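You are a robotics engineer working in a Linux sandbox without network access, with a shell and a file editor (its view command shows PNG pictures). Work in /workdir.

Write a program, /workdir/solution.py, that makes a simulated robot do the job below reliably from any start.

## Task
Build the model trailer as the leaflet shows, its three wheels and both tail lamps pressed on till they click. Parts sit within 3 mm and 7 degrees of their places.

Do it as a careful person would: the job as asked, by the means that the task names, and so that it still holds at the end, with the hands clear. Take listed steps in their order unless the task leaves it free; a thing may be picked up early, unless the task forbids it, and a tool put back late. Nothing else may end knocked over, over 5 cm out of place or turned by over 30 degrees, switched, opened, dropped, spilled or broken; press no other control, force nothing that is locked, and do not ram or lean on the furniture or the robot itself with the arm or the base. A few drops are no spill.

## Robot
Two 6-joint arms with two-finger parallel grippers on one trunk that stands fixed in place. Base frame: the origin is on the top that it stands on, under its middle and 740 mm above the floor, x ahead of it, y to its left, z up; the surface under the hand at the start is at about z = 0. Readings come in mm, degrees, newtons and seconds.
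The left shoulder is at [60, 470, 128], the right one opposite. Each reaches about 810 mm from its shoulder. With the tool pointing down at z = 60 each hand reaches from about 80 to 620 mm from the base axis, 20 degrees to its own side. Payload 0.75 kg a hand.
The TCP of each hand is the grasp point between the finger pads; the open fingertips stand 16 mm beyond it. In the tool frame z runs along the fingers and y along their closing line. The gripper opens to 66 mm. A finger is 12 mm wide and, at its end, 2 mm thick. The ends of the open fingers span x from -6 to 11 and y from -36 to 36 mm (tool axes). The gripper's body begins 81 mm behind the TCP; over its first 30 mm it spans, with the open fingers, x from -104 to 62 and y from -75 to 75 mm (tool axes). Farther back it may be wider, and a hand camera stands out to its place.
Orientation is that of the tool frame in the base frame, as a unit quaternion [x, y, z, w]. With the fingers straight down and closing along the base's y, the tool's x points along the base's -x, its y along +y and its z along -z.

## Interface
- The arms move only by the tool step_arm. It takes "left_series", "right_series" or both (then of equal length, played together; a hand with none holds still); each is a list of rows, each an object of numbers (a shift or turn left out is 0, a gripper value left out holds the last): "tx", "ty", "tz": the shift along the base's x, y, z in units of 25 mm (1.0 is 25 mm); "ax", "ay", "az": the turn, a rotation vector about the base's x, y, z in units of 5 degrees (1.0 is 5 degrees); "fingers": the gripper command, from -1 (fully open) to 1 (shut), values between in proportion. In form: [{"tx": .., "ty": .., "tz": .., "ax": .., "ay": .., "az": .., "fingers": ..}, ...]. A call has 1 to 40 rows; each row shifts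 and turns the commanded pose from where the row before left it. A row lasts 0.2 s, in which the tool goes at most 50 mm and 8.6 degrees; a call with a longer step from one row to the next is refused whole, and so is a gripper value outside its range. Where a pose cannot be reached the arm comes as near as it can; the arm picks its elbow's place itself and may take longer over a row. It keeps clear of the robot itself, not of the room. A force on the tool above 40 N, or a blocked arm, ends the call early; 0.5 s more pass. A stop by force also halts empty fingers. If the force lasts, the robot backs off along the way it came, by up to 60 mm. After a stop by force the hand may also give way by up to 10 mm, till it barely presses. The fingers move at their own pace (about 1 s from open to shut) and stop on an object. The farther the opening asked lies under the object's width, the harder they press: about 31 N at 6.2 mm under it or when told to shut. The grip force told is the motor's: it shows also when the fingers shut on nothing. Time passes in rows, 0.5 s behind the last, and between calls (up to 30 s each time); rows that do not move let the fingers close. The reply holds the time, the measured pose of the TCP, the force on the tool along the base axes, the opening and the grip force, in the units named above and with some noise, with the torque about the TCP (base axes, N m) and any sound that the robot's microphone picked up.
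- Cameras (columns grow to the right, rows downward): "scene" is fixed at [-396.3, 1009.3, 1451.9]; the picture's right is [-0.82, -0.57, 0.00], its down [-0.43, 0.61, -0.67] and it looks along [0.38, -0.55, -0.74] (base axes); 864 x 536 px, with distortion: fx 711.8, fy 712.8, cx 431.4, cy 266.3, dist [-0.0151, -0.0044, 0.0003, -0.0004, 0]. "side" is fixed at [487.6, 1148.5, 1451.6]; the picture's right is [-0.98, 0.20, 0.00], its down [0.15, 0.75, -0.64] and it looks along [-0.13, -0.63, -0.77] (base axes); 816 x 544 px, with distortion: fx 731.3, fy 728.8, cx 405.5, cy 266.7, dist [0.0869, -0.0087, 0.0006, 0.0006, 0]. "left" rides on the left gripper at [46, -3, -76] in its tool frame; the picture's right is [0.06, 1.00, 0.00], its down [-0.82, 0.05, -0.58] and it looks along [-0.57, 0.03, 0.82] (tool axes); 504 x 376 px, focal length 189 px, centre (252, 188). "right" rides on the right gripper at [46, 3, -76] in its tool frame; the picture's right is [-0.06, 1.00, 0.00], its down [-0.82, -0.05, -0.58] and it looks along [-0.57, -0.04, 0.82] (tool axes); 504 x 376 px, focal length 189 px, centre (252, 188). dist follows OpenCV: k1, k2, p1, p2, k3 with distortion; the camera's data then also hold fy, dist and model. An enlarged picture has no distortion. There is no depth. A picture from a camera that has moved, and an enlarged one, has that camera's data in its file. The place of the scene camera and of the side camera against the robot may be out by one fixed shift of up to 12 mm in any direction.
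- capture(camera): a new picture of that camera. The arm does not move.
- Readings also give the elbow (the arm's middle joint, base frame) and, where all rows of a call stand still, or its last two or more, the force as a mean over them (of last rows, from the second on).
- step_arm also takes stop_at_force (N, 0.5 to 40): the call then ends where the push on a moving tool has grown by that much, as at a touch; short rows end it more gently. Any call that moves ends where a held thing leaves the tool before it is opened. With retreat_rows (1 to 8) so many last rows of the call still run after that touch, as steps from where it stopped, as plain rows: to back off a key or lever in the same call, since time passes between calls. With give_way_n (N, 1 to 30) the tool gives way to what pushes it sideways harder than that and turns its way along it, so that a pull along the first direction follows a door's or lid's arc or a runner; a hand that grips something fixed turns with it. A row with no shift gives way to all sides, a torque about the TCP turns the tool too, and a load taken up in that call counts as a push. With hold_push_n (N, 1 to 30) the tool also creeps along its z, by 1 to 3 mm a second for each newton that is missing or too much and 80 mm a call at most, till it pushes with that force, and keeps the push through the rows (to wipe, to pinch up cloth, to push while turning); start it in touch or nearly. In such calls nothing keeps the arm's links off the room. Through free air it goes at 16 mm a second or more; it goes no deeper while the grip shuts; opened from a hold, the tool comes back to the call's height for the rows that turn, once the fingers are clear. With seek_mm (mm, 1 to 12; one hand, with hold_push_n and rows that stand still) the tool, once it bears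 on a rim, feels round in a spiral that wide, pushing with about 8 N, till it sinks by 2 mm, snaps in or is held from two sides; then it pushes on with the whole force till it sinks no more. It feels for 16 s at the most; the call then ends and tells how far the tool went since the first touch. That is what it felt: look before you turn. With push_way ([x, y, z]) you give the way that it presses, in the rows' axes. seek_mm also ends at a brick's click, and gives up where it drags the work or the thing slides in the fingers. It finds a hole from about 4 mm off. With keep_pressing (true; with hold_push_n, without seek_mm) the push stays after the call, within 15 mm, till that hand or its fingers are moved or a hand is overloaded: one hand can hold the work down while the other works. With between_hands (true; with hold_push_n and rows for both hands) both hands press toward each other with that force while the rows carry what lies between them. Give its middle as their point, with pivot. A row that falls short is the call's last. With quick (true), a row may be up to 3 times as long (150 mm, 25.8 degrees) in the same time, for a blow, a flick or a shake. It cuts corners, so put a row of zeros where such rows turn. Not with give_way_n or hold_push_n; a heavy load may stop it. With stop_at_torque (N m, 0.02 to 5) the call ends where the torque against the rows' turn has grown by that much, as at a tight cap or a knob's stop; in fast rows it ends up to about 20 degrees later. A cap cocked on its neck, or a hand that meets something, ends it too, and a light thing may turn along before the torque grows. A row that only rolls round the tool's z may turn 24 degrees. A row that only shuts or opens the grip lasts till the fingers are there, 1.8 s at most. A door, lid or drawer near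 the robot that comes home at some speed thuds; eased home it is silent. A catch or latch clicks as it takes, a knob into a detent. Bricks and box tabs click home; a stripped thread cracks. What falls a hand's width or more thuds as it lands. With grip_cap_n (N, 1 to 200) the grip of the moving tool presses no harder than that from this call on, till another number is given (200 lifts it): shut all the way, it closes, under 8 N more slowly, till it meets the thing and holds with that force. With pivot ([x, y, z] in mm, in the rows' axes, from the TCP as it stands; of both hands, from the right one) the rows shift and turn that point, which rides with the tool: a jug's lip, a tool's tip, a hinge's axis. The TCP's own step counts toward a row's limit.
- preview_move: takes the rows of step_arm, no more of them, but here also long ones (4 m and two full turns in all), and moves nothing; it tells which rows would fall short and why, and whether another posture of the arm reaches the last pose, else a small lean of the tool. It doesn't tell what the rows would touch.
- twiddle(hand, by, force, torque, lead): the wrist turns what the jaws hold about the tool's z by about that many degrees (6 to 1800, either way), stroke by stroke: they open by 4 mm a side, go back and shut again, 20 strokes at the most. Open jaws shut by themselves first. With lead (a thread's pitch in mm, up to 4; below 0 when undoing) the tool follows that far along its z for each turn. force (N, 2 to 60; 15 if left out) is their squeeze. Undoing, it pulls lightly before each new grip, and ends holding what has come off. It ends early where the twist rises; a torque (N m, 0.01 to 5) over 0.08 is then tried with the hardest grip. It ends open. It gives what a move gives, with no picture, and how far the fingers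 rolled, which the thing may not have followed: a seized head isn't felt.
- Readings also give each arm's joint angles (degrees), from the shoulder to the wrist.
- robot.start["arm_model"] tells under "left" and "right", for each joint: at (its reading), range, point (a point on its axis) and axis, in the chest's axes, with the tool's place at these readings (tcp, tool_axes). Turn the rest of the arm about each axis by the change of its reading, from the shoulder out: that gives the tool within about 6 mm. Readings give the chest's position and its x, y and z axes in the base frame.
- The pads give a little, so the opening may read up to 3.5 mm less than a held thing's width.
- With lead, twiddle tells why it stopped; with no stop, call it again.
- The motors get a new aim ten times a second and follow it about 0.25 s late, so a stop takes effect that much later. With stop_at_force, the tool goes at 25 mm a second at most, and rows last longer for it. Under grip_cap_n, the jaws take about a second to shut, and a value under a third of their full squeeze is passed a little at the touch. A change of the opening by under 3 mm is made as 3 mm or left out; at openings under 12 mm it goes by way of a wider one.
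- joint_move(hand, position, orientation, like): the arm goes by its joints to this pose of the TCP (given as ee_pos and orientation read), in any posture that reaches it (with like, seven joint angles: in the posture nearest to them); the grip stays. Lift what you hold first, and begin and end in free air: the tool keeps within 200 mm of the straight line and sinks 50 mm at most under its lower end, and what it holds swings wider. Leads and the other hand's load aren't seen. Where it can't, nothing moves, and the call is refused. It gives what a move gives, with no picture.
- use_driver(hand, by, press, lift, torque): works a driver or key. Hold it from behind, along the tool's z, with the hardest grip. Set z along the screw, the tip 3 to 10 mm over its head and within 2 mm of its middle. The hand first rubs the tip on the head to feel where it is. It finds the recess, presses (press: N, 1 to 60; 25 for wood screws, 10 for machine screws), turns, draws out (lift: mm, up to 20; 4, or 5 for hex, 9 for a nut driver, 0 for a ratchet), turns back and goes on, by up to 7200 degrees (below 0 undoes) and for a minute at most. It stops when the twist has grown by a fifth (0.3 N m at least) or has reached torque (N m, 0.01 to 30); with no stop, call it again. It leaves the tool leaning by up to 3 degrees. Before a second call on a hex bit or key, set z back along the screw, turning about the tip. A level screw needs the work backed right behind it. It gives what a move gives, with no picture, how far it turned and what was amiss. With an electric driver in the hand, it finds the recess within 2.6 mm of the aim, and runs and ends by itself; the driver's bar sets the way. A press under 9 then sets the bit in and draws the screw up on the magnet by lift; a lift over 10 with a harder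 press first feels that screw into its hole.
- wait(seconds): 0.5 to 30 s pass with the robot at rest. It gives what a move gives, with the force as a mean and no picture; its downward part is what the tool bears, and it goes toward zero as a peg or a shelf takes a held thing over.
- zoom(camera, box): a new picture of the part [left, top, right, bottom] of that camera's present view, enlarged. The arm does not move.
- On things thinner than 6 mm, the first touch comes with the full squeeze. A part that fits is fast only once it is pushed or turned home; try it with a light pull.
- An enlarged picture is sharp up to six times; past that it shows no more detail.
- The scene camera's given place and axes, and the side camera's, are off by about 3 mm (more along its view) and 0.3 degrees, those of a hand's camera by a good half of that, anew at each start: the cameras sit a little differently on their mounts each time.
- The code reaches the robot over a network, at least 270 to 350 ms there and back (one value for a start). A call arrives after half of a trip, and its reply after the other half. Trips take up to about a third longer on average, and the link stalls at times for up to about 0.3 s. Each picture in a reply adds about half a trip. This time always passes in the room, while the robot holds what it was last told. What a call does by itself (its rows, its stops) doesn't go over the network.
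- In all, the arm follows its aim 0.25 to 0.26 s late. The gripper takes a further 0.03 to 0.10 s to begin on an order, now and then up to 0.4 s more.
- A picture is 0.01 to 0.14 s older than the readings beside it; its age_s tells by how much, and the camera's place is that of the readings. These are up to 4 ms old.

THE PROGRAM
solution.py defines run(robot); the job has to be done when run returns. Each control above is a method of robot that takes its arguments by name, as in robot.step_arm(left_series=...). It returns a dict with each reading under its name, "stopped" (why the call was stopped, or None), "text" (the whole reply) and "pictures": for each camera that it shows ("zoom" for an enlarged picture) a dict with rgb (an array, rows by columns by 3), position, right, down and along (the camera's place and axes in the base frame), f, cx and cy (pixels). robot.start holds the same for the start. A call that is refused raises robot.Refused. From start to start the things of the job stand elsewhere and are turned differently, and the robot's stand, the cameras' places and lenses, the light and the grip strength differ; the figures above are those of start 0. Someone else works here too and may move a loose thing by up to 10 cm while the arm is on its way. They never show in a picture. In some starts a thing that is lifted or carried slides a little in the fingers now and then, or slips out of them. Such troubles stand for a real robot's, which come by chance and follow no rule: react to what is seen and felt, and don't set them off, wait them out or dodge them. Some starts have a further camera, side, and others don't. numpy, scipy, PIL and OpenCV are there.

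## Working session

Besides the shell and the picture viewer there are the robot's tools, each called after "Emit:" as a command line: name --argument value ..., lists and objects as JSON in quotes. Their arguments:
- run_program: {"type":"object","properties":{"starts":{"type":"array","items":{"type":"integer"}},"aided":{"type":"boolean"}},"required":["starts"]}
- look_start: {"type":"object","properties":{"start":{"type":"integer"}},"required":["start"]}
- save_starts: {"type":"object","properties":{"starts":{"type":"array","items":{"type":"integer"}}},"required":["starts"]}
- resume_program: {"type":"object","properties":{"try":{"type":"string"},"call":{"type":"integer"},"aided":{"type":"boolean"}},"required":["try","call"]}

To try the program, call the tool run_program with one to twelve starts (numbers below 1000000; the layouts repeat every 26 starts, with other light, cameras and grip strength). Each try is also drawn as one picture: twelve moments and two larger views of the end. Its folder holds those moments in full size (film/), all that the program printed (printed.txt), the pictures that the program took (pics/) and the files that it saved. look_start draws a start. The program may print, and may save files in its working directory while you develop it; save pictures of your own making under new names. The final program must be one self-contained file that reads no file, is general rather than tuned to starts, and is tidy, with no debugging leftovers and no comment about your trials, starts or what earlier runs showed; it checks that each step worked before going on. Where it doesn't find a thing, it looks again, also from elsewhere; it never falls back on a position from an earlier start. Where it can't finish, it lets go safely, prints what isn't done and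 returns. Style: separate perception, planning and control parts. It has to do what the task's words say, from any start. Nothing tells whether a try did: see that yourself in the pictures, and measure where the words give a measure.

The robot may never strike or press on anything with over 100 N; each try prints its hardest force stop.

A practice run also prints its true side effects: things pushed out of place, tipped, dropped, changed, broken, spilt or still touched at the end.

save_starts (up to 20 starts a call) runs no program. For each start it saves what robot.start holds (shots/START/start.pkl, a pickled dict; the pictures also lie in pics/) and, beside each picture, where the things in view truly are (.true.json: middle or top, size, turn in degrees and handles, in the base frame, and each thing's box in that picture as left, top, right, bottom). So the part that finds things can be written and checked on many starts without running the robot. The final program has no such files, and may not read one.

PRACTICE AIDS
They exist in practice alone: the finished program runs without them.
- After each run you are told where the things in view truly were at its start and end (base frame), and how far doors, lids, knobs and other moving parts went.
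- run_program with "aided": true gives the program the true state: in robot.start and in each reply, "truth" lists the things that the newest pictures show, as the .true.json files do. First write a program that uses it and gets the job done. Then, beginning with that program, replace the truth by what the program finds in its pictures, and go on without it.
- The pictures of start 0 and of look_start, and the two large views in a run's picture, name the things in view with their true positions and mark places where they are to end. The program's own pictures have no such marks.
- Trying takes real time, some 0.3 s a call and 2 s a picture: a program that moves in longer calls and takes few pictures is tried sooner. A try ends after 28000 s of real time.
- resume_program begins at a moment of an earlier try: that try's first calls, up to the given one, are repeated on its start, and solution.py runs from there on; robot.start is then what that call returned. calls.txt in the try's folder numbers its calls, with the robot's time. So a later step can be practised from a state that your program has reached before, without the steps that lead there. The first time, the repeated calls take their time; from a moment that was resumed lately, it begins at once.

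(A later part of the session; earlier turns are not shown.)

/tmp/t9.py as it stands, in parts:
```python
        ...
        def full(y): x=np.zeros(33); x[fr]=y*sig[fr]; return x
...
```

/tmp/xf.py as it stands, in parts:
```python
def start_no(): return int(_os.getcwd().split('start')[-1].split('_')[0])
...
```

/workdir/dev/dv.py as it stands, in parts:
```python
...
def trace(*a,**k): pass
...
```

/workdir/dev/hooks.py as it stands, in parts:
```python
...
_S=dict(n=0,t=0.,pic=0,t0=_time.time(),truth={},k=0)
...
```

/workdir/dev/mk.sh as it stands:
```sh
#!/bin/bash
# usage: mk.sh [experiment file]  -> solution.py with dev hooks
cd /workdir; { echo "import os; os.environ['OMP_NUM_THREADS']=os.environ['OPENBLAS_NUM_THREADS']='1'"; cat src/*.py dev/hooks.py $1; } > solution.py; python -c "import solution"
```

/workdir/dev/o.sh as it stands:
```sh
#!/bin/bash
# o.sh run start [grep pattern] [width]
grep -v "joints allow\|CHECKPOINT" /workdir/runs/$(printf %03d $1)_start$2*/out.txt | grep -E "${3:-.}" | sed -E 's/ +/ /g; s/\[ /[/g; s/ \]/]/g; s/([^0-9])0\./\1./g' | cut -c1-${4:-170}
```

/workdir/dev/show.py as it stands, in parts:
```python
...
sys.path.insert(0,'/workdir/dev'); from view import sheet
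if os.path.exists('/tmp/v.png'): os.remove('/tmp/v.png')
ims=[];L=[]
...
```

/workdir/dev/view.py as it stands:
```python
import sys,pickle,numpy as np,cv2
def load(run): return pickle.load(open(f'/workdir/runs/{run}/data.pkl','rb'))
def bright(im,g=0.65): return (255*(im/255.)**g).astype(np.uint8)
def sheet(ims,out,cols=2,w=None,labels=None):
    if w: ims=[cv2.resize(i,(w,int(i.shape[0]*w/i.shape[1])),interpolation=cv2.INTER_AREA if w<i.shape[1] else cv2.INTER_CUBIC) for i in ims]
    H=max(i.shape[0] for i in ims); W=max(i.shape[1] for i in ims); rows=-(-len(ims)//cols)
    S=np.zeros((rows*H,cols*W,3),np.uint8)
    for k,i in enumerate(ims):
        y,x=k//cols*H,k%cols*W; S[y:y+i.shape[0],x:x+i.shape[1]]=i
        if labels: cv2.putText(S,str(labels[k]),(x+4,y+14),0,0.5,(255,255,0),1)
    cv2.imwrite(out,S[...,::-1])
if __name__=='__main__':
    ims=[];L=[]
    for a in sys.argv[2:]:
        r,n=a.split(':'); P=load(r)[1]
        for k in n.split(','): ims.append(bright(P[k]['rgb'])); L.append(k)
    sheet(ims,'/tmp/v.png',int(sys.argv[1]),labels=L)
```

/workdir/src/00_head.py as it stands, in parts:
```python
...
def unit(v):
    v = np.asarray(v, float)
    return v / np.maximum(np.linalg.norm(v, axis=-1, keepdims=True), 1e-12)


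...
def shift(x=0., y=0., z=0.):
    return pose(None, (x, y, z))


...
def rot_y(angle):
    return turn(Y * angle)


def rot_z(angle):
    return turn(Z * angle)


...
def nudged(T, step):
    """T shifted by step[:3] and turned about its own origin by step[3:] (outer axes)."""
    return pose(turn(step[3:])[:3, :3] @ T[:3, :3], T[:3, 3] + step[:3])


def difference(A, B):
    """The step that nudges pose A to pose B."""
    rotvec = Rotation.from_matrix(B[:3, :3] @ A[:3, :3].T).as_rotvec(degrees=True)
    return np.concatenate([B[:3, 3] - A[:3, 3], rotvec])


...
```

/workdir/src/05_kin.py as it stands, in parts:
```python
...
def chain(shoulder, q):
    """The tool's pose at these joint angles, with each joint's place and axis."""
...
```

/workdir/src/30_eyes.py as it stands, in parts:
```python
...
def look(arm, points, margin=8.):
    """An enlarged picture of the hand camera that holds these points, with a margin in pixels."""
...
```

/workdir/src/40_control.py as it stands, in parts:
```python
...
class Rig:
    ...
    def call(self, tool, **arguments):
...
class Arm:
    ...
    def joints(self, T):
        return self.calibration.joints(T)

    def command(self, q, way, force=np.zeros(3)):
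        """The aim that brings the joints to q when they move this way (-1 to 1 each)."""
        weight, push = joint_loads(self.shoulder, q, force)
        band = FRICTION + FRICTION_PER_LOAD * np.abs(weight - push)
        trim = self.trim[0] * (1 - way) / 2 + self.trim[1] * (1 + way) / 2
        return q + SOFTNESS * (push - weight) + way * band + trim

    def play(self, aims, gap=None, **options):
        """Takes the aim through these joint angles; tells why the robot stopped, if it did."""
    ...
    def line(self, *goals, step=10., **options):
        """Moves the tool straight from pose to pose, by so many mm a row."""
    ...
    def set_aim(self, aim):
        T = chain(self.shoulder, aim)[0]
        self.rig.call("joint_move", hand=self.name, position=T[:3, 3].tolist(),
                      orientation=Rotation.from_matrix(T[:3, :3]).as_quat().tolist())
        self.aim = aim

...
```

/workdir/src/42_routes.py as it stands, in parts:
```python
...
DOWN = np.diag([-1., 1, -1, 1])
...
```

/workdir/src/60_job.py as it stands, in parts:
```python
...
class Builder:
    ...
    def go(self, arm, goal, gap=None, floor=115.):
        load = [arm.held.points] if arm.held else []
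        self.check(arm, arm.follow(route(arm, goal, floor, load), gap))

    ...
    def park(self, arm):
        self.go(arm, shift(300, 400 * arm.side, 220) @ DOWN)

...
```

```bash
cd /workdir && cat > /tmp/x3.py <<'E'
def run(robot):
    b=Builder(robot); rng=np.random.default_rng(0); arm=b.rig.left
    arm.set_aim(arm.command(arm.q,np.zeros(6)))
    g0=shift(250,40,190)@rot_z(-20)@rot_y(-10)@DOWN
    b.go(arm,g0); arm.play([arm.command(arm.q,np.zeros(6))]*3); T0=arm.tool
    def rows(tag,R):
        r=b.rig.call('step_arm',left_series=R+[{}]*8); trace(tag,np.array(r['left_mean force']),np.array(r['left_wrist_torque']),difference(T0,arm.tool))
    for k in range(6): rows('A',[{'tx':.02},{'tx':-.02}])
    for k in range(4): rows('B',[])
    for k in range(6): rows('C',[{'tx':.02},{'tx':-.02}]*10)
    for k in range(4): rows('C2',[{'tx':.001},{'tx':-.001}])
    for k in range(5): arm.set_aim(arm.aim); rows('J',[])
    for hold,n in ((2,10),(1,16)):
        for k in range(8):
            g=nudged(g0,rng.uniform(-1,1,6)*[2,2,2,.5,.5,.5]); q=arm.joints(g); w=np.sign(q-arm.q)
            aims=[arm.command(q,w)]*2
            pat=np.array([1,1,-1,1,1,1.])
            for i,a in enumerate(np.linspace(1.4 if hold==2 else 2.2,0.7,n)): aims+=[arm.command(q,pat*a*(-1)**i)]*hold
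            arm.play(aims+[arm.command(q,0*w)]); trace('D',hold,difference(g,arm.tool),arm.q-q)
    for k in range(12):
        g=nudged(g0,rng.uniform(-1,1,6)*[2,2,2,.5,.5,.5]); q=arm.joints(g); w=np.sign(q-arm.q); want=q-arm.q
        arm.play([arm.command(q,w)]*3+[arm.command(q,0*w)]); trace('E',difference(g,arm.tool),arm.q-q,want)
E
dev/mk.sh /tmp/x3.py
```

```text
(no output)
```

Emit:
run_program --starts '[16]' --aided true

```text
start 16: the program ran to its end; ended at 202 s after 61 calls; force stops 0; side effects: none; picture: runs/011_start16/film.png
truly, at the start (base frame, mm): trailer chassis middle [303.0, 35.0, 46.0], turned -162.0 degrees; trailer mudguard middle [300.0, 372.0, 15.0], turned -90.0 degrees; long side board middle [370.0, 350.0, 22.0], turned -90.0 degrees; short end board middle [370.0, 224.0, 22.0], turned -90.0 degrees; jerry can middle [219.0, -205.0, 26.0], turned -21.0 degrees; trailer mudguard middle [300.0, 248.0, 15.0], turned -90.0 degrees; long side board middle [430.0, 350.0, 22.0], turned -90.0 degrees; short end board middle [430.0, 224.0, 22.0], turned -90.0 degrees; jerry can middle [149.0, -285.0, 20.0], turned -179.0 degrees; model gas bottle middle [220.0, -332.0, 25.0], turned -90.0 degrees; model tool chest middle [285.0, -260.0, 18.0], turned -90.0 degrees; roof rack middle [395.0, -330.0, 21.0], turned -90.0 degrees; roof tent case middle [285.0, -380.0, 16.0], turned -90.0 degrees; trailer wheel middle [235.0, 393.0, 32.0], turned -90.0 degrees; trailer wheel middle [235.0, 308.0, 32.0], turned -90.0 degrees; trailer wheel middle [235.0, 223.0, 32.0], turned -90.0 degrees
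truly, at the end (base frame, mm): trailer chassis middle [303.0, 35.0, 46.0], turned -162.0 degrees; trailer mudguard middle [300.0, 372.0, 15.0], turned -90.0 degrees; long side board middle [370.0, 350.0, 22.0], turned -90.0 degrees; short end board middle [370.0, 224.0, 22.0], turned -90.0 degrees; jerry can middle [219.0, -205.0, 26.0], turned -21.0 degrees; trailer mudguard middle [300.0, 248.0, 15.0], turned -90.0 degrees; long side board middle [430.0, 350.0, 22.0], turned -90.0 degrees; short end board middle [430.0, 224.0, 22.0], turned -90.0 degrees; jerry can middle [149.0, -285.0, 20.0], turned -179.0 degrees; model gas bottle middle [220.0, -332.0, 25.0], turned -90.0 degrees; model tool chest middle [285.0, -260.0, 18.0], turned -90.0 degrees; roof rack middle [395.0, -330.0, 21.0], turned -90.0 degrees; roof tent case middle [285.0, -380.0, 16.0], turned -90.0 degrees; trailer wheel middle [235.0, 393.0, 32.0], turned -90.0 degrees; trailer wheel middle [235.0, 308.0, 32.0], turned -90.0 degrees; trailer wheel middle [235.0, 223.0, 32.0], turned -90.0 degrees
```

```bash
cd /workdir && dev/o.sh 11 16 | cut -d' ' -f3-
```

```text
A [2.47 -6.46 2.03] [.05 .06 -.03] [-.1 .1 . .11 -.02 .01]
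A [1.1 -2.26 .26] [.01 .09 -.07] [-.1 .2 . -.02 -.11 .]
A [-.92 2.51 -2.01] [-.14 .02 -.06] [-.1 .1 .3 -.02 -.11 .]
A [-.64 2.25 -1.62] [-.11 . -.08] [-.1 -. .6 -.02 -.11 .]
A [-.43 1.54 -1.4] [-.08 .01 -.07] [-.1 -.1 .8 -.02 -.11 .]
A [-.64 2.38 -1.34] [-.04 .03 .] [. -.2 .9 -.02 -.11 .]
B [-.85 2.24 -1.31] [-.03 .05 -.04] [. -.2 1.1 -.13 -.09 -.01]
B [-.63 1.87 -.87] [-.01 .03 -.06] [.2 -.1 1.2 -.12 -.09 -.12]
B [-.62 1.67 -.81] [-.06 .03 -.03] [.2 -.1 1.2 -.12 -.09 -.12]
B [-.5 1.43 -.66] [-.04 -.02 -.04] [.2 -.2 1.3 -.13 -.09 -.01]
C [-.24 .8 -.27] [.07 .07 -.04] [.1 .3 1.5 -.02 -.11 .]
C [-1.22 3.18 -1.57] [-.09 -.04 .] [.2 -.1 1.7 -.03 -.11 .11]
C [1.3 -2.81 1.57] [.12 .05 -.02] [.3 -.1 1.7 -.14 -.09 .1]
C [-1.05 1.95 -.23] [.04 .04 -.04] [.3 -.2 1.7 -.14 -.09 .1]
C [1.22 -3.8 2.14] [.12 .03 -.01] [.3 -.1 1.6 -.14 -.09 .1]
C [.38 .7 -.97] [-.11 .01 -.09] [.2 . 1.6 -.14 -.09 .1]
C2 [.3 .61 -.87] [-.08 -.01 -.03] [.2 -. 1.7 -.14 -.09 .1]
C2 [.33 .75 -.67] [-.08 -.03 -.05] [-.1 -.1 1.7 -.14 -.09 .1]
C2 [.26 .42 -.45] [-.1 .01 -.09] [-.2 -.1 1.7 -.14 -.09 .1]
C2 [.15 .66 -.49] [-.05 .02 -.03] [-.2 -.1 1.8 -.14 -.09 .1]
J [.12 -.31 -.5] [-.08 -.01 .] [-.2 -.1 1.9 -.14 -.09 .1]
J [.21 -.49 -.25] [-.04 -.01 .] [-.3 -.1 1.9 -.14 -.09 .1]
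J [.06 -.35 -.19] [-.04 -.02 -.01] [-.3 . 2. -.14 -.09 .1]
J [.33 -.62 -.14] [-.05 -.02 -.02] [-.3 . 2. -.14 -.09 .1]
J [.09 -.56 -.06] [. -.01 .] [-.3 . 2.1 -.14 -.09 .1]
D 2 [1.15 -.38 .24 -.23 -.2 .11] [.07 -.03 .03 .12 -.28 -.08]
D 2 [.07 .48 -.17 -.09 -.06 -.07] [.02 -.17 .3 .02 -.24 .06]
D 2 [-.63 -.73 .88 -.32 -.15 -.1] [-.12 -.17 .12 .04 -.3 -.05]
D 2 [-1. -.09 .19 -.05 . -.08] [-.11 -.1 .11 -.01 -.06 -.04]
D 2 [-.76 -.73 -.29 -.1 -.04 -.01] [-.12 .01 .05 .02 -.15 -.13]
D 2 [-.65 -.46 .96 -.33 -.14 .07] [-.11 -.22 .17 .04 -.29 -.22]
D 2 [-.14 -.26 .36 -.07 -.05 .16] [-.05 -.01 -.05 .05 -. -.21]
D 2 [-1.28 .55 -.27 -.09 -.03 .02] [-.13 -.27 .46 .02 -.26 -.19]
D 1 [-1.14 -.13 1.05 -.05 .11 -.19] [-.08 -.09 -.08 -.14 .14 .13]
D 1 [-1.44 .5 1.1 .07 .18 .25] [-.1 -.09 -.1 -.12 .36 -.3]
D 1 [-.72 .01 -.16 .01 .05 -.05] [-.07 -.04 .08 -.04 -.01 -.02]
D 1 [-1.6 .13 .24 -.19 .08 .22] [-.14 -.23 .3 -.1 -.17 -.37]
D 1 [-.96 -.02 -.8 .2 .08 -.02] [-.11 .09 . . .13 -.08]
D 1 [-.5 -.74 -1.33 -.26 -.11 .05] [-.1 -.08 .4 .04 -.57 -.23]
D 1 [-1.06 -.04 .56 -.25 .21 .13] [-.01 -.17 .14 -.27 -.1 -.15]
D 1 [-.51 1.73 -.66 .39 .08 .3] [-.02 -.06 .2 .09 .29 -.29]
E [.3 -2.39 1.64 -.32 -.24 -.09] [-.12 .2 -.57 .12 -.01 -.03] [-.52 -.42 -.09 .34 -.16 .49]
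E [-2.91 -.89 .14 -.19 .07 .14] [-.34 -.13 .17 -.08 -.12 -.5] [.42 -.08 .89 -.12 -.64 -.46]
E [-.46 -.43 .44 .04 -.29 .09] [-.21 .01 -.07 .32 .04 -.31] [.18 -.31 .21 -.44 -.3 1.23]
E [-1.73 -1.05 .18 .12 .15 -.2] [-.2 .18 -.32 -.1 .31 .03] [.55 .43 -.83 -.47 .47 .68]
E [.22 .28 -.66 -.2 .01 .25] [.06 -.14 .35 -.06 -.36 -.24] [-.34 -.03 .12 .9 .1 -.73]
E [-1.75 -1.1 .1 .1 -.2 -.18] [-.35 .09 -.13 .25 .09 -.17] [.32 .41 -.13 -.35 -.27 .24]
E [-1.84 -.14 -.15 .11 -.34 -.24] [-.37 -.14 .28 .38 -.13 -.17] [.45 -.23 .19 -.43 .19 .24]
E [-1.04 -2.68 .39 -.31 .01 -.26] [-.18 .21 -.38 -.13 -.13 .07] [.42 .42 -.89 -.41 .59 .76]
E [-1.13 -.84 -.17 -.14 -.07 .16] [-.19 -.01 .07 .06 -.16 -.38] [-.23 -.68 1.5 .75 -.31 -1.26]
E [-.04 -1.26 -.01 -.13 -.26 .04] [-.15 .1 -.11 .23 -.17 -.22] [-.13 .16 -.3 .04 .06 .17]
E [-.38 -.81 1.54 -.21 -.25 .25] [-.17 -.06 -.17 .21 . -.43] [.71 -.06 -.54 -.64 .14 1.08]
E [-.06 -2.11 .2 -.27 -.16 .31] [-.14 .22 -.33 .11 -.13 -.48] [-.01 -.56 1.16 .05 -.09 -.21]
```

```bash
cd /workdir && cat > /tmp/x3.py <<'E'
def run(robot):
    b=Builder(robot); rng=np.random.default_rng(0); arm=b.rig.left
    arm.set_aim(arm.command(arm.q,np.zeros(6)))
    g0=shift(250,40,190)@rot_z(-20)@rot_y(-10)@DOWN
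    b.go(arm,g0); a0=arm.command(arm.q,np.zeros(6)); arm.set_aim(a0); b.rig.call('wait',seconds=30); T0=arm.tool
    rad=unit([190,-430,0]); B=np.array([rad,np.cross(Z,rad),Z])
    def rows(R):
        r=b.rig.call('step_arm',left_series=R+[{}]*6); return np.r_[B@r['left_mean force'],B@difference(T0,arm.tool)[:3]]
    def rep(tag,A): A=np.array(A); trace(tag,'Frad',A[:,0].round(1),'Ftan',A[:,1].round(1),'rad',A[:,3].round(1),'tan',A[:,4].round(1))
    for d in (.1,.25,.5,2,4):
        arm.set_aim(a0); rep(f'd{d}',[rows([])]+[rows([{'tx':d/25},{'tx':-d/25}]) for k in range(7)])
    arm.set_aim(a0); rep('2+tiny',[rows([])]+[rows([{'tx':2/25},{'tx':-2/25},{'tx':.001},{'tx':-.001}]) for k in range(7)])
    arm.set_aim(a0); rep('rot',[rows([])]+[rows([{'az':.05},{'az':-.05}]) for k in range(7)])
    for d in (.1,.4,3):
        A=[]
        for k in range(7):
            arm.set_aim(a0+[0,0,0,0,0,d] if d>1 else a0+[d,0,0,0,0,0]); arm.set_aim(a0); A.append(rows([]))
        rep(f'J{d}',A)
    arm.set_aim(a0); rep('many',[rows([])]+[rows([{'tx':2/25},{'tx':-2/25}]*15) for k in range(7)])
E
dev/mk.sh /tmp/x3.py
```

```text
(no output)
```

Emit:
run_program --starts '[16]' --aided true

```text
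start 16: the program ran to its end; ended at 327 s after 139 calls; force stops 0; side effects: none; picture: runs/012_start16/film.png
truly, at the start (base frame, mm): trailer chassis middle [303.0, 35.0, 46.0], turned -162.0 degrees; trailer mudguard middle [300.0, 372.0, 15.0], turned -90.0 degrees; long side board middle [370.0, 350.0, 22.0], turned -90.0 degrees; short end board middle [370.0, 224.0, 22.0], turned -90.0 degrees; jerry can middle [219.0, -205.0, 26.0], turned -21.0 degrees; trailer mudguard middle [300.0, 248.0, 15.0], turned -90.0 degrees; long side board middle [430.0, 350.0, 22.0], turned -90.0 degrees; short end board middle [430.0, 224.0, 22.0], turned -90.0 degrees; jerry can middle [149.0, -285.0, 20.0], turned -179.0 degrees; model gas bottle middle [220.0, -332.0, 25.0], turned -90.0 degrees; model tool chest middle [285.0, -260.0, 18.0], turned -90.0 degrees; roof rack middle [395.0, -330.0, 21.0], turned -90.0 degrees; roof tent case middle [285.0, -380.0, 16.0], turned -90.0 degrees; trailer wheel middle [235.0, 393.0, 32.0], turned -90.0 degrees; trailer wheel middle [235.0, 308.0, 32.0], turned -90.0 degrees; trailer wheel middle [235.0, 223.0, 32.0], turned -90.0 degrees
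truly, at the end (base frame, mm): trailer chassis middle [303.0, 35.0, 46.0], turned -162.0 degrees; trailer mudguard middle [300.0, 372.0, 15.0], turned -90.0 degrees; long side board middle [370.0, 350.0, 22.0], turned -90.0 degrees; short end board middle [370.0, 224.0, 22.0], turned -90.0 degrees; jerry can middle [219.0, -205.0, 26.0], turned -21.0 degrees; trailer mudguard middle [300.0, 248.0, 15.0], turned -90.0 degrees; long side board middle [430.0, 350.0, 22.0], turned -90.0 degrees; short end board middle [430.0, 224.0, 22.0], turned -90.0 degrees; jerry can middle [149.0, -285.0, 20.0], turned -179.0 degrees; model gas bottle middle [220.0, -332.0, 25.0], turned -90.0 degrees; model tool chest middle [285.0, -260.0, 18.0], turned -90.0 degrees; roof rack middle [395.0, -330.0, 21.0], turned -90.0 degrees; roof tent case middle [285.0, -380.0, 16.0], turned -90.0 degrees; trailer wheel middle [235.0, 393.0, 32.0], turned -90.0 degrees; trailer wheel middle [235.0, 308.0, 32.0], turned -90.0 degrees; trailer wheel middle [235.0, 223.0, 32.0], turned -90.0 degrees
```

```bash
cd /workdir && dev/o.sh 12 16 . 300| cut -d' ' -f3-
```

```text
d.1 Frad [.8 .7 .7 .8 -3.5 -3.2 -2.4 -2.1] Ftan [. -.1 .1 -. .2 .1 .1 .4] rad [. -. -. -. -. .1 -.1 -.1] tan [. . . -. -. .1 .1 .1]
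d.25 Frad [-2. 2. 2.3 2. 1.7 1.3 1. .7] Ftan [. .2 -.1 .1 .1 -.2 -.1 .2] rad [.1 .1 -.1 -.1 -.1 -.1 -.1 -.1] tan [.2 .2 .1 .1 .2 .2 .2 .2]
d.5 Frad [.8 -4.2 -4. -3.2 -2.8 2.2 2.3 -2.3] Ftan [. .6 .1 .4 -.1 .1 -.3 .1] rad [-.2 -.3 -.1 -.1 -. -. -. -.] tan [.2 .1 .2 .1 .2 .2 .2 .2]
d2 Frad [-.2 -2.9 -2.9 3.9 5.5 -1.1 . -1.6] Ftan [-.2 .3 .1 -.2 -.5 .3 -.1 .1] rad [-. .1 .3 .5 .3 -. -.1 -.] tan [.2 .2 -. -. -. . . .]
d4 Frad [-1.4 3.2 2.6 -2.1 -2.4 .9 -2.9 1.6] Ftan [-. -.4 -.1 .3 .5 . .2 -.2] rad [. . . . .2 .2 .3 .3] tan [.1 .1 .1 .1 .1 .1 .1 .1]
2+tiny Frad [2. -2.7 -.1 2.6 .6 3.2 -1.8 -2.1] Ftan [-.1 .2 .2 .1 -. -.3 -. .2] rad [.2 .3 .2 .2 .1 -. .1 .1] tan [.1 .1 .1 .1 .2 .2 .2 .2]
rot Frad [2.8 2.6 -3. -2.5 -2. -1.8 -2.9 -2.6] Ftan [-.1 -.1 .5 .5 .6 .5 . .1] rad [.1 -. .1 .2 .2 .3 .4 .4] tan [.2 .2 .2 .1 . -. -.1 .]
J.1 Frad [1.9 2.5 2. 1.2 1.1 1. -4.] Ftan [-.1 . .1 .2 -.1 -.2 .3] rad [.4 .2 .1 .1 . . .] tan [.1 . .1 .1 .1 .1 .1]
J.4 Frad [2.9 2.9 -.4 2.4 2.4 2.1 2.2] Ftan [. -.1 .5 .2 .3 .2 .2] rad [.1 . . -.1 -.1 -.1 -.1] tan [.4 .5 .5 .6 .6 .5 .5]
J3 Frad [.6 -2.3 -3.4 -2.3 -6. -2.2 -2.] Ftan [.3 .5 .6 .2 .3 .4 .4] rad [-.3 .2 -.5 .1 -.5 .1 -.2] tan [.1 .1 .2 .2 .6 .3 .2]
many Frad [-1.9 -4.1 -10.2 1.9 .4 .6 1. 1.3] Ftan [.4 .4 1.1 .3 .1 .1 .3 .1] rad [-.2 -.2 -. .3 .5 .5 .5 .4] tan [.2 .4 .4 .5 .6 .7 .7 .7]
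```

```bash
cd /workdir && cat > /tmp/x3.py <<'E'
def run(robot):
    b=Builder(robot); rng=np.random.default_rng(0); D=[]
    for arm in b.rig.arms:
        arm.set_aim(arm.command(arm.q,np.zeros(6)))
        g0=shift(250,(70 if arm.side>0 else 40),150)@rot_z(-20)@rot_y(-10)@DOWN
        b.go(arm,g0); q0=arm.q
        for k in range(70):
            q=arm.q; u=rng.uniform(-1,1,6)*[.55,.95,.9,.4,.45,.7]+np.clip(q0-q,-1,1)*.1; t=_S['t']
            c=arm.command(q,np.zeros(6)); arm.set_aim(c+u); D.append((arm.name,q,u,arm.q-q,_S['t']-t,arm.command(q,np.ones(6))-c))
        b.park(arm)
    trace('done',dump=D)
E
dev/mk.sh /tmp/x3.py; python -c "import matplotlib" 
```

```text
Traceback (most recent call last):
  File "<string>", line 1, in <module>
    import matplotlib
ModuleNotFoundError: No module named 'matplotlib'
```

Emit:
run_program --starts '[16,5,9]' --aided true

```text
start 16: the program ran to its end; ended at 166 s after 146 calls; force stops 0; side effects: none; picture: runs/013_start16/film.png
truly, at the start (base frame, mm): trailer chassis middle [303.0, 35.0, 46.0], turned -162.0 degrees; trailer mudguard middle [300.0, 372.0, 15.0], turned -90.0 degrees; long side board middle [370.0, 350.0, 22.0], turned -90.0 degrees; short end board middle [370.0, 224.0, 22.0], turned -90.0 degrees; jerry can middle [219.0, -205.0, 26.0], turned -21.0 degrees; trailer mudguard middle [300.0, 248.0, 15.0], turned -90.0 degrees; long side board middle [430.0, 350.0, 22.0], turned -90.0 degrees; short end board middle [430.0, 224.0, 22.0], turned -90.0 degrees; jerry can middle [149.0, -285.0, 20.0], turned -179.0 degrees; model gas bottle middle [220.0, -332.0, 25.0], turned -90.0 degrees; model tool chest middle [285.0, -260.0, 18.0], turned -90.0 degrees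; roof rack middle [395.0, -330.0, 21.0], turned -90.0 degrees; roof tent case middle [285.0, -380.0, 16.0], turned -90.0 degrees; trailer wheel middle [235.0, 393.0, 32.0], turned -90.0 degrees; trailer wheel middle [235.0, 308.0, 32.0], turned -90.0 degrees; trailer wheel middle [235.0, 223.0, 32.0], turned -90.0 degrees
truly, at the end (base frame, mm): trailer chassis middle [303.0, 35.0, 46.0], turned -162.0 degrees; trailer mudguard middle [300.0, 372.0, 15.0], turned -90.0 degrees; long side board middle [370.0, 350.0, 22.0], turned -90.0 degrees; short end board middle [370.0, 224.0, 22.0], turned -90.0 degrees; jerry can middle [219.0, -205.0, 26.0], turned -21.0 degrees; trailer mudguard middle [300.0, 248.0, 15.0], turned -90.0 degrees; long side board middle [430.0, 350.0, 22.0], turned -90.0 degrees; short end board middle [430.0, 224.0, 22.0], turned -90.0 degrees; jerry can middle [149.0, -285.0, 20.0], turned -179.0 degrees; model gas bottle middle [220.0, -332.0, 25.0], turned -90.0 degrees; model tool chest middle [285.0, -260.0, 18.0], turned -90.0 degrees; roof rack middle [395.0, -330.0, 21.0], turned -90.0 degrees; roof tent case middle [285.0, -380.0, 16.0], turned -90.0 degrees; trailer wheel middle [235.0, 393.0, 32.0], turned -90.0 degrees; trailer wheel middle [235.0, 308.0, 32.0], turned -90.0 degrees; trailer wheel middle [235.0, 223.0, 32.0], turned -90.0 degrees

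start 5: the program ran to its end; ended at 168 s after 146 calls; force stops 0; side effects: none; picture: runs/013_start5/film.png
truly, at the start (base frame, mm): trailer chassis middle [243.0, 23.0, 46.0], turned 22.0 degrees; trailer mudguard middle [300.0, 372.0, 15.0], turned -90.0 degrees; long side board middle [370.0, 350.0, 22.0], turned -90.0 degrees; short end board middle [370.0, 224.0, 22.0], turned -90.0 degrees; jerry can middle [142.0, -215.0, 20.0], turned -74.0 degrees; trailer mudguard middle [151.0, 263.0, 12.0], turned -10.0 degrees; long side board middle [430.0, 350.0, 22.0], turned -90.0 degrees; short end board middle [430.0, 224.0, 22.0], turned -90.0 degrees; jerry can middle [230.0, -271.0, 26.0], turned -93.0 degrees; model gas bottle middle [227.0, -323.0, 25.0], turned -93.0 degrees; model tool chest middle [296.0, -255.0, 18.0], turned -93.0 degrees; roof rack middle [402.0, -331.0, 21.0], turned -93.0 degrees; roof tent case middle [289.0, -375.0, 16.0], turned -93.0 degrees; trailer wheel middle [236.0, 393.0, 32.0], turned -90.0 degrees; trailer wheel middle [236.0, 308.0, 32.0], turned -90.0 degrees; trailer wheel middle [236.0, 223.0, 32.0], turned -90.0 degrees
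truly, at the end (base frame, mm): trailer chassis middle [243.0, 23.0, 46.0], turned 22.0 degrees; trailer mudguard middle [300.0, 372.0, 15.0], turned -90.0 degrees; long side board middle [370.0, 350.0, 22.0], turned -90.0 degrees; short end board middle [370.0, 224.0, 22.0], turned -90.0 degrees; jerry can middle [142.0, -215.0, 20.0], turned -74.0 degrees; trailer mudguard middle [151.0, 263.0, 12.0], turned -10.0 degrees; long side board middle [430.0, 350.0, 22.0], turned -90.0 degrees; short end board middle [430.0, 224.0, 22.0], turned -90.0 degrees; jerry can middle [230.0, -271.0, 26.0], turned -93.0 degrees; model gas bottle middle [227.0, -323.0, 25.0], turned -93.0 degrees; model tool chest middle [296.0, -255.0, 18.0], turned -93.0 degrees; roof rack middle [402.0, -331.0, 21.0], turned -93.0 degrees; roof tent case middle [289.0, -375.0, 16.0], turned -93.0 degrees; trailer wheel middle [236.0, 393.0, 32.0], turned -90.0 degrees; trailer wheel middle [236.0, 308.0, 32.0], turned -90.0 degrees; trailer wheel middle [236.0, 223.0, 32.0], turned -90.0 degrees

start 9: the program ran to its end; ended at 177 s after 146 calls; force stops 0; side effects: none; picture: runs/013_start9/film.png
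truly, at the start (base frame, mm): trailer chassis middle [316.0, -42.0, 46.0], turned 89.0 degrees; trailer mudguard middle [350.0, 322.0, 15.0], turned -90.0 degrees; long side board middle [420.0, 300.0, 22.0], turned -90.0 degrees; short end board middle [420.0, 174.0, 22.0], turned -90.0 degrees; jerry can middle [191.0, -305.0, 20.0], turned -87.0 degrees; trailer mudguard middle [350.0, 198.0, 15.0], turned -90.0 degrees; long side board middle [480.0, 300.0, 22.0], turned -90.0 degrees; short end board middle [480.0, 174.0, 22.0], turned -90.0 degrees; jerry can middle [221.0, -264.0, 20.0], turned 30.0 degrees; model gas bottle middle [191.0, -379.0, 19.0], turned -59.0 degrees; model tool chest middle [361.0, -325.0, 18.0], turned -90.0 degrees; roof rack middle [472.0, -394.0, 21.0], turned -90.0 degrees; roof tent case middle [362.0, -445.0, 16.0], turned -90.0 degrees; trailer wheel middle [285.0, 343.0, 32.0], turned -90.0 degrees; trailer wheel middle [285.0, 258.0, 32.0], turned -90.0 degrees; trailer wheel middle [285.0, 173.0, 32.0], turned -90.0 degrees
truly, at the end (base frame, mm): trailer chassis middle [316.0, -42.0, 46.0], turned 89.0 degrees; trailer mudguard middle [350.0, 322.0, 15.0], turned -90.0 degrees; long side board middle [420.0, 300.0, 22.0], turned -90.0 degrees; short end board middle [420.0, 174.0, 22.0], turned -90.0 degrees; jerry can middle [191.0, -305.0, 20.0], turned -87.0 degrees; trailer mudguard middle [350.0, 198.0, 15.0], turned -90.0 degrees; long side board middle [480.0, 300.0, 22.0], turned -90.0 degrees; short end board middle [480.0, 174.0, 22.0], turned -90.0 degrees; jerry can middle [221.0, -264.0, 20.0], turned 30.0 degrees; model gas bottle middle [191.0, -379.0, 19.0], turned -59.0 degrees; model tool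 chest middle [361.0, -325.0, 18.0], turned -90.0 degrees; roof rack middle [472.0, -394.0, 21.0], turned -90.0 degrees; roof tent case middle [362.0, -445.0, 16.0], turned -90.0 degrees; trailer wheel middle [285.0, 343.0, 32.0], turned -90.0 degrees; trailer wheel middle [285.0, 258.0, 32.0], turned -90.0 degrees; trailer wheel middle [285.0, 173.0, 32.0], turned -90.0 degrees
```

```bash
cd /workdir && cat > /tmp/t3.py <<'E'
exec(open('/workdir/dev/dv.py').read())
ims=[]
for h in ('left','right'):
  for j in range(6):
    im=np.full((300,500,3),255,np.uint8); P=lambda u,d:(int(250+u*240),int(150-d*280))
    for g in np.arange(-1,1.01,.1): cv2.line(im,P(g,-1),P(g,1),(230,)*3); cv2.line(im,P(-1.1,g),P(1.1,g),(230,)*3)
    cv2.line(im,P(0,-1),P(0,1),(0,)*3); cv2.line(im,P(-1.1,0),P(1.1,0),(0,)*3)
    for s,c in ((16,(255,0,0)),(5,(0,150,0)),(9,(0,0,255))):
        D=[d for d in pickle.load(open(f'runs/013_start{s}/ov/1.pkl','rb'))['dump'] if d[0]==h]
        for d in D: cv2.circle(im,P(d[2][j],d[3][j]),2,c,-1)
    bnd=D[0][5][j]
    for sg in(1,-1): cv2.line(im,P(sg*bnd,0),P(sg*(bnd+.5),sg*.5),(0,)*3)
    cv2.putText(im,f'{h} j{j+1}',(5,20),0,.6,(0,0,0)); ims.append(im)
  print(np.mean([d[4] for d in D]),D[0][1])
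sheet(ims,'/tmp/v.png',3)
E
python /tmp/t3.py
```

```text
1.1185714285714285 [-68.29  12.84  88.36   7.95  71.96 -50.41]
1.1199999999999999 [ 73.57  42.89  39.49 -10.2   97.94  91.84]
```

View /tmp/v.png

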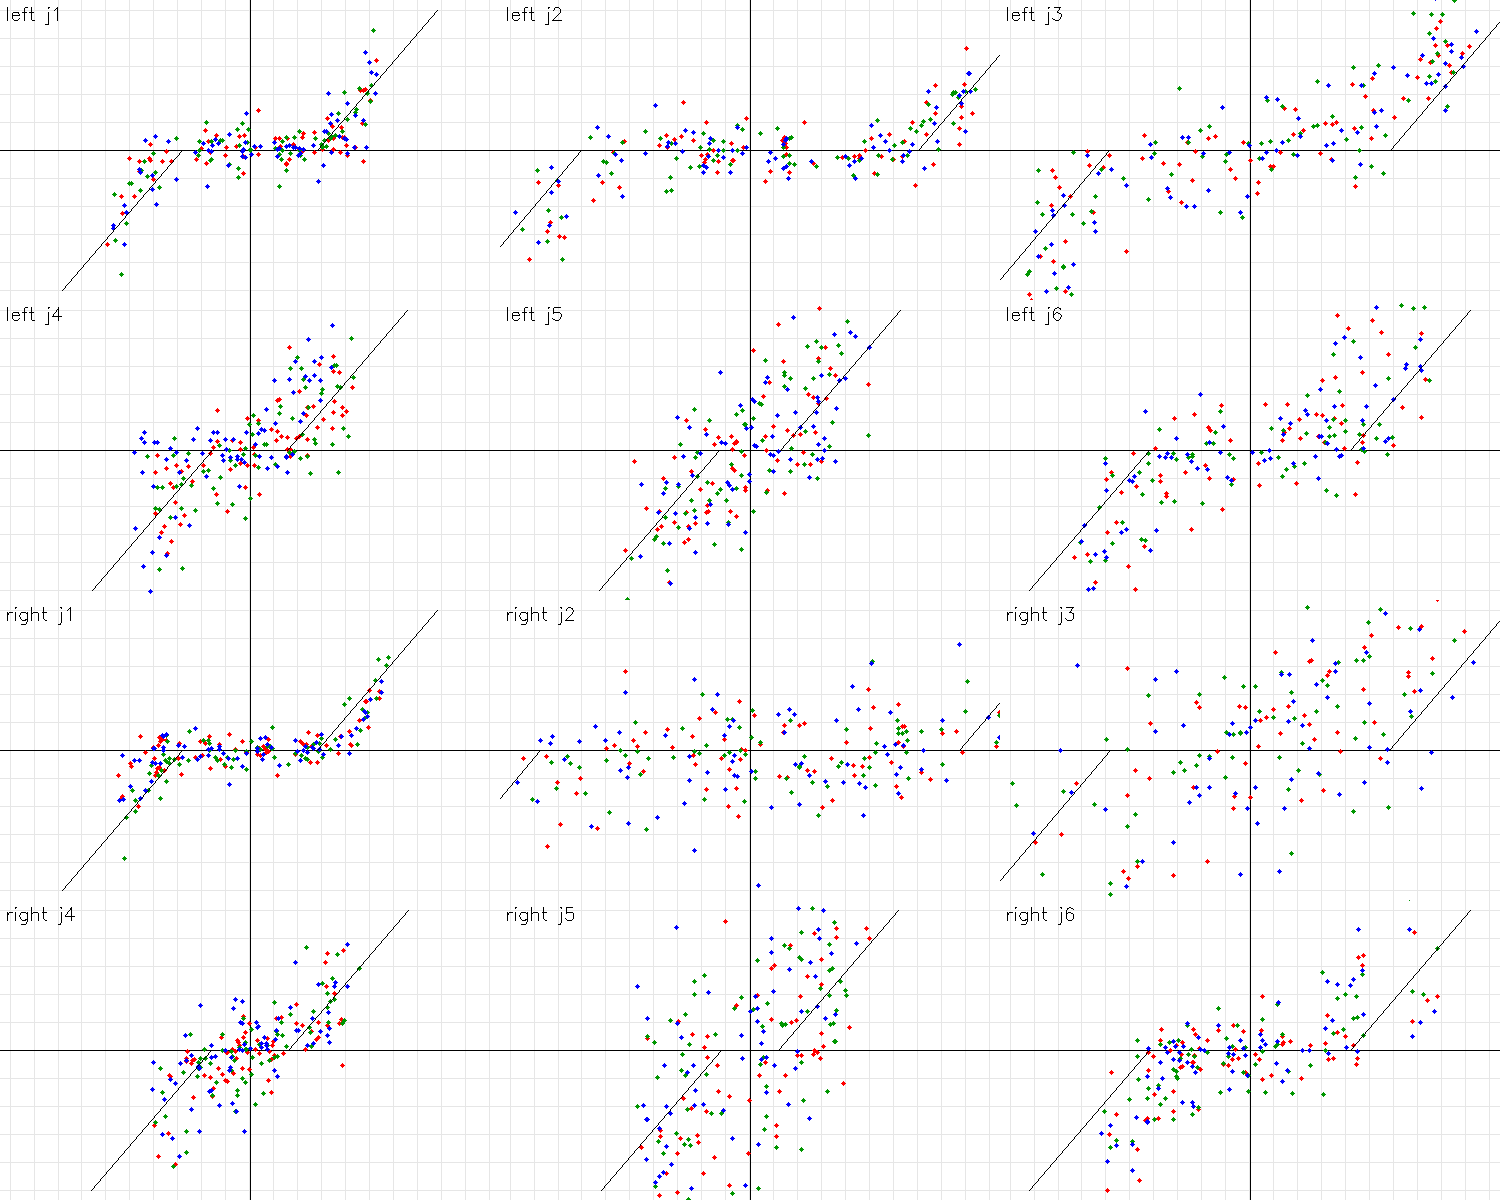

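```bash
cd /workdir && cat > /tmp/x3.py <<'E'
def run(robot):
    b=Builder(robot); rng=np.random.default_rng(start_no()); D=[]
    for arm in b.rig.arms:
        arm.set_aim(arm.command(arm.q,np.zeros(6)))
        g0=shift(250,(70 if arm.side>0 else 40),150)@rot_z(-20)@rot_y(-10)@DOWN
        b.go(arm,g0); look(arm,[g0[:3,3]]); q0=arm.q
        for k in range(55):
            q=arm.q; u=rng.uniform(-1,1,6)*[.55,1.2,1,.4,.45,.7]+np.clip(q0-q,-1,1)*.1; t=_S['t']
            c=arm.command(q,np.zeros(6))
            arm.set_aim(c+u) if start_no()!=5 else arm.play([c+u]*2)
            qr=arm.q; look(arm,[g0[:3,3]]); D.append((arm.name,q,u,arm.q-q,_S['t']-t,arm.command(q,np.ones(6))-c,qr))
        b.park(arm)
    trace('done',dump=D)
E
cat /tmp/xf.py /tmp/x3.py > /tmp/x.py; dev/mk.sh /tmp/x.py
```

```text
(no output)
```

Emit:
run_program --starts '[16,5,9]' --aided true

```text
start 16: the program ran to its end; ended at 190 s after 228 calls; force stops 0; side effects: none; picture: runs/014_start16/film.png
truly, at the start (base frame, mm): trailer chassis middle [303.0, 35.0, 46.0], turned -162.0 degrees; trailer mudguard middle [300.0, 372.0, 15.0], turned -90.0 degrees; long side board middle [370.0, 350.0, 22.0], turned -90.0 degrees; short end board middle [370.0, 224.0, 22.0], turned -90.0 degrees; jerry can middle [219.0, -205.0, 26.0], turned -21.0 degrees; trailer mudguard middle [300.0, 248.0, 15.0], turned -90.0 degrees; long side board middle [430.0, 350.0, 22.0], turned -90.0 degrees; short end board middle [430.0, 224.0, 22.0], turned -90.0 degrees; jerry can middle [149.0, -285.0, 20.0], turned -179.0 degrees; model gas bottle middle [220.0, -332.0, 25.0], turned -90.0 degrees; model tool chest middle [285.0, -260.0, 18.0], turned -90.0 degrees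; roof rack middle [395.0, -330.0, 21.0], turned -90.0 degrees; roof tent case middle [285.0, -380.0, 16.0], turned -90.0 degrees; trailer wheel middle [235.0, 393.0, 32.0], turned -90.0 degrees; trailer wheel middle [235.0, 308.0, 32.0], turned -90.0 degrees; trailer wheel middle [235.0, 223.0, 32.0], turned -90.0 degrees
truly, at the end (base frame, mm): trailer chassis middle [303.0, 35.0, 46.0], turned -162.0 degrees; trailer mudguard middle [300.0, 372.0, 15.0], turned -90.0 degrees; long side board middle [370.0, 350.0, 22.0], turned -90.0 degrees; short end board middle [370.0, 224.0, 22.0], turned -90.0 degrees; jerry can middle [219.0, -205.0, 26.0], turned -21.0 degrees; trailer mudguard middle [300.0, 248.0, 15.0], turned -90.0 degrees; long side board middle [430.0, 350.0, 22.0], turned -90.0 degrees; short end board middle [430.0, 224.0, 22.0], turned -90.0 degrees; jerry can middle [149.0, -285.0, 20.0], turned -179.0 degrees; model gas bottle middle [220.0, -332.0, 25.0], turned -90.0 degrees; model tool chest middle [285.0, -260.0, 18.0], turned -90.0 degrees; roof rack middle [395.0, -330.0, 21.0], turned -90.0 degrees; roof tent case middle [285.0, -380.0, 16.0], turned -90.0 degrees; trailer wheel middle [235.0, 393.0, 32.0], turned -90.0 degrees; trailer wheel middle [235.0, 308.0, 32.0], turned -90.0 degrees; trailer wheel middle [235.0, 223.0, 32.0], turned -90.0 degrees

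start 5: the program ran to its end; ended at 213 s after 228 calls; force stops 0; side effects: none; picture: runs/014_start5/film.png
truly, at the start (base frame, mm): trailer chassis middle [243.0, 23.0, 46.0], turned 22.0 degrees; trailer mudguard middle [300.0, 372.0, 15.0], turned -90.0 degrees; long side board middle [370.0, 350.0, 22.0], turned -90.0 degrees; short end board middle [370.0, 224.0, 22.0], turned -90.0 degrees; jerry can middle [142.0, -215.0, 20.0], turned -74.0 degrees; trailer mudguard middle [151.0, 263.0, 12.0], turned -10.0 degrees; long side board middle [430.0, 350.0, 22.0], turned -90.0 degrees; short end board middle [430.0, 224.0, 22.0], turned -90.0 degrees; jerry can middle [230.0, -271.0, 26.0], turned -93.0 degrees; model gas bottle middle [227.0, -323.0, 25.0], turned -93.0 degrees; model tool chest middle [296.0, -255.0, 18.0], turned -93.0 degrees; roof rack middle [402.0, -331.0, 21.0], turned -93.0 degrees; roof tent case middle [289.0, -375.0, 16.0], turned -93.0 degrees; trailer wheel middle [236.0, 393.0, 32.0], turned -90.0 degrees; trailer wheel middle [236.0, 308.0, 32.0], turned -90.0 degrees; trailer wheel middle [236.0, 223.0, 32.0], turned -90.0 degrees
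truly, at the end (base frame, mm): trailer chassis middle [243.0, 23.0, 46.0], turned 22.0 degrees; trailer mudguard middle [300.0, 372.0, 15.0], turned -90.0 degrees; long side board middle [370.0, 350.0, 22.0], turned -90.0 degrees; short end board middle [370.0, 224.0, 22.0], turned -90.0 degrees; jerry can middle [142.0, -215.0, 20.0], turned -74.0 degrees; trailer mudguard middle [151.0, 263.0, 12.0], turned -10.0 degrees; long side board middle [430.0, 350.0, 22.0], turned -90.0 degrees; short end board middle [430.0, 224.0, 22.0], turned -90.0 degrees; jerry can middle [230.0, -271.0, 26.0], turned -93.0 degrees; model gas bottle middle [227.0, -323.0, 25.0], turned -93.0 degrees; model tool chest middle [296.0, -255.0, 18.0], turned -93.0 degrees; roof rack middle [402.0, -331.0, 21.0], turned -93.0 degrees; roof tent case middle [289.0, -375.0, 16.0], turned -93.0 degrees; trailer wheel middle [236.0, 393.0, 32.0], turned -90.0 degrees; trailer wheel middle [236.0, 308.0, 32.0], turned -90.0 degrees; trailer wheel middle [236.0, 223.0, 32.0], turned -90.0 degrees

start 9: the program ran to its end; ended at 207 s after 228 calls; force stops 0; side effects: none; picture: runs/014_start9/film.png
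truly, at the start (base frame, mm): trailer chassis middle [316.0, -42.0, 46.0], turned 89.0 degrees; trailer mudguard middle [350.0, 322.0, 15.0], turned -90.0 degrees; long side board middle [420.0, 300.0, 22.0], turned -90.0 degrees; short end board middle [420.0, 174.0, 22.0], turned -90.0 degrees; jerry can middle [191.0, -305.0, 20.0], turned -87.0 degrees; trailer mudguard middle [350.0, 198.0, 15.0], turned -90.0 degrees; long side board middle [480.0, 300.0, 22.0], turned -90.0 degrees; short end board middle [480.0, 174.0, 22.0], turned -90.0 degrees; jerry can middle [221.0, -264.0, 20.0], turned 30.0 degrees; model gas bottle middle [191.0, -379.0, 19.0], turned -59.0 degrees; model tool chest middle [361.0, -325.0, 18.0], turned -90.0 degrees; roof rack middle [472.0, -394.0, 21.0], turned -90.0 degrees; roof tent case middle [362.0, -445.0, 16.0], turned -90.0 degrees; trailer wheel middle [285.0, 343.0, 32.0], turned -90.0 degrees; trailer wheel middle [285.0, 258.0, 32.0], turned -90.0 degrees; trailer wheel middle [285.0, 173.0, 32.0], turned -90.0 degrees
truly, at the end (base frame, mm): trailer chassis middle [316.0, -42.0, 46.0], turned 89.0 degrees; trailer mudguard middle [350.0, 322.0, 15.0], turned -90.0 degrees; long side board middle [420.0, 300.0, 22.0], turned -90.0 degrees; short end board middle [420.0, 174.0, 22.0], turned -90.0 degrees; jerry can middle [191.0, -305.0, 20.0], turned -87.0 degrees; trailer mudguard middle [350.0, 198.0, 15.0], turned -90.0 degrees; long side board middle [480.0, 300.0, 22.0], turned -90.0 degrees; short end board middle [480.0, 174.0, 22.0], turned -90.0 degrees; jerry can middle [221.0, -264.0, 20.0], turned 30.0 degrees; model gas bottle middle [191.0, -379.0, 19.0], turned -59.0 degrees; model tool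 chest middle [361.0, -325.0, 18.0], turned -90.0 degrees; roof rack middle [472.0, -394.0, 21.0], turned -90.0 degrees; roof tent case middle [362.0, -445.0, 16.0], turned -90.0 degrees; trailer wheel middle [285.0, 343.0, 32.0], turned -90.0 degrees; trailer wheel middle [285.0, 258.0, 32.0], turned -90.0 degrees; trailer wheel middle [285.0, 173.0, 32.0], turned -90.0 degrees
```

```bash
cd /workdir && sed -i 's/013_/014_/' /tmp/t3.py; cat >> /tmp/t3.py <<'E'
for s in (16,5,9):
  for h in SH:
    D=[d for d in pickle.load(open(f'runs/014_start{s}/ov/1.pkl','rb'))['dump'] if d[0]==h]
    A=np.array([difference(chain(SH[h],d[1]+d[3])[0],chain(SH[h],d[6])[0]) for d in D]); print(s,h,A.mean(0),A.std(0),np.diff(A,axis=0).std(0)/2**.5)
E
rm /tmp/v.png; python /tmp/t3.py
```

```text
1.6927272727272729 [-68.42  12.74  88.4    7.99  71.93 -50.41]
1.690909090909091 [ 73.6   42.62  39.98 -10.24  97.7   91.89]
16 left [ 0.61  0.34 -0.16 -0.04  0.01 -0.  ] [0.28 0.31 0.49 0.13 0.07 0.07] [0.27 0.29 0.5  0.14 0.08 0.07]
16 right [ 0.09  0.14 -0.25  0.   -0.04 -0.04] [0.29 0.5  0.79 0.18 0.08 0.05] [0.33 0.55 0.81 0.19 0.08 0.05]
5 left [ 0.24 -0.73  0.2  -0.    0.05  0.05] [0.14 0.22 0.2  0.05 0.04 0.05] [0.14 0.23 0.22 0.05 0.05 0.05]
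5 right [ 0.05  0.08 -0.16  0.04 -0.04  0.04] [0.21 0.18 0.22 0.04 0.05 0.06] [0.22 0.19 0.22 0.04 0.05 0.05]
9 left [ 0.63  0.16 -0.23 -0.02 -0.02  0.03] [0.26 0.32 0.27 0.09 0.05 0.09] [0.23 0.3  0.27 0.08 0.06 0.08]
9 right [ 0.06  0.48 -0.06  0.02 -0.07  0.03] [0.27 0.58 0.82 0.2  0.09 0.08] [0.28 0.6  0.83 0.22 0.08 0.07]
```

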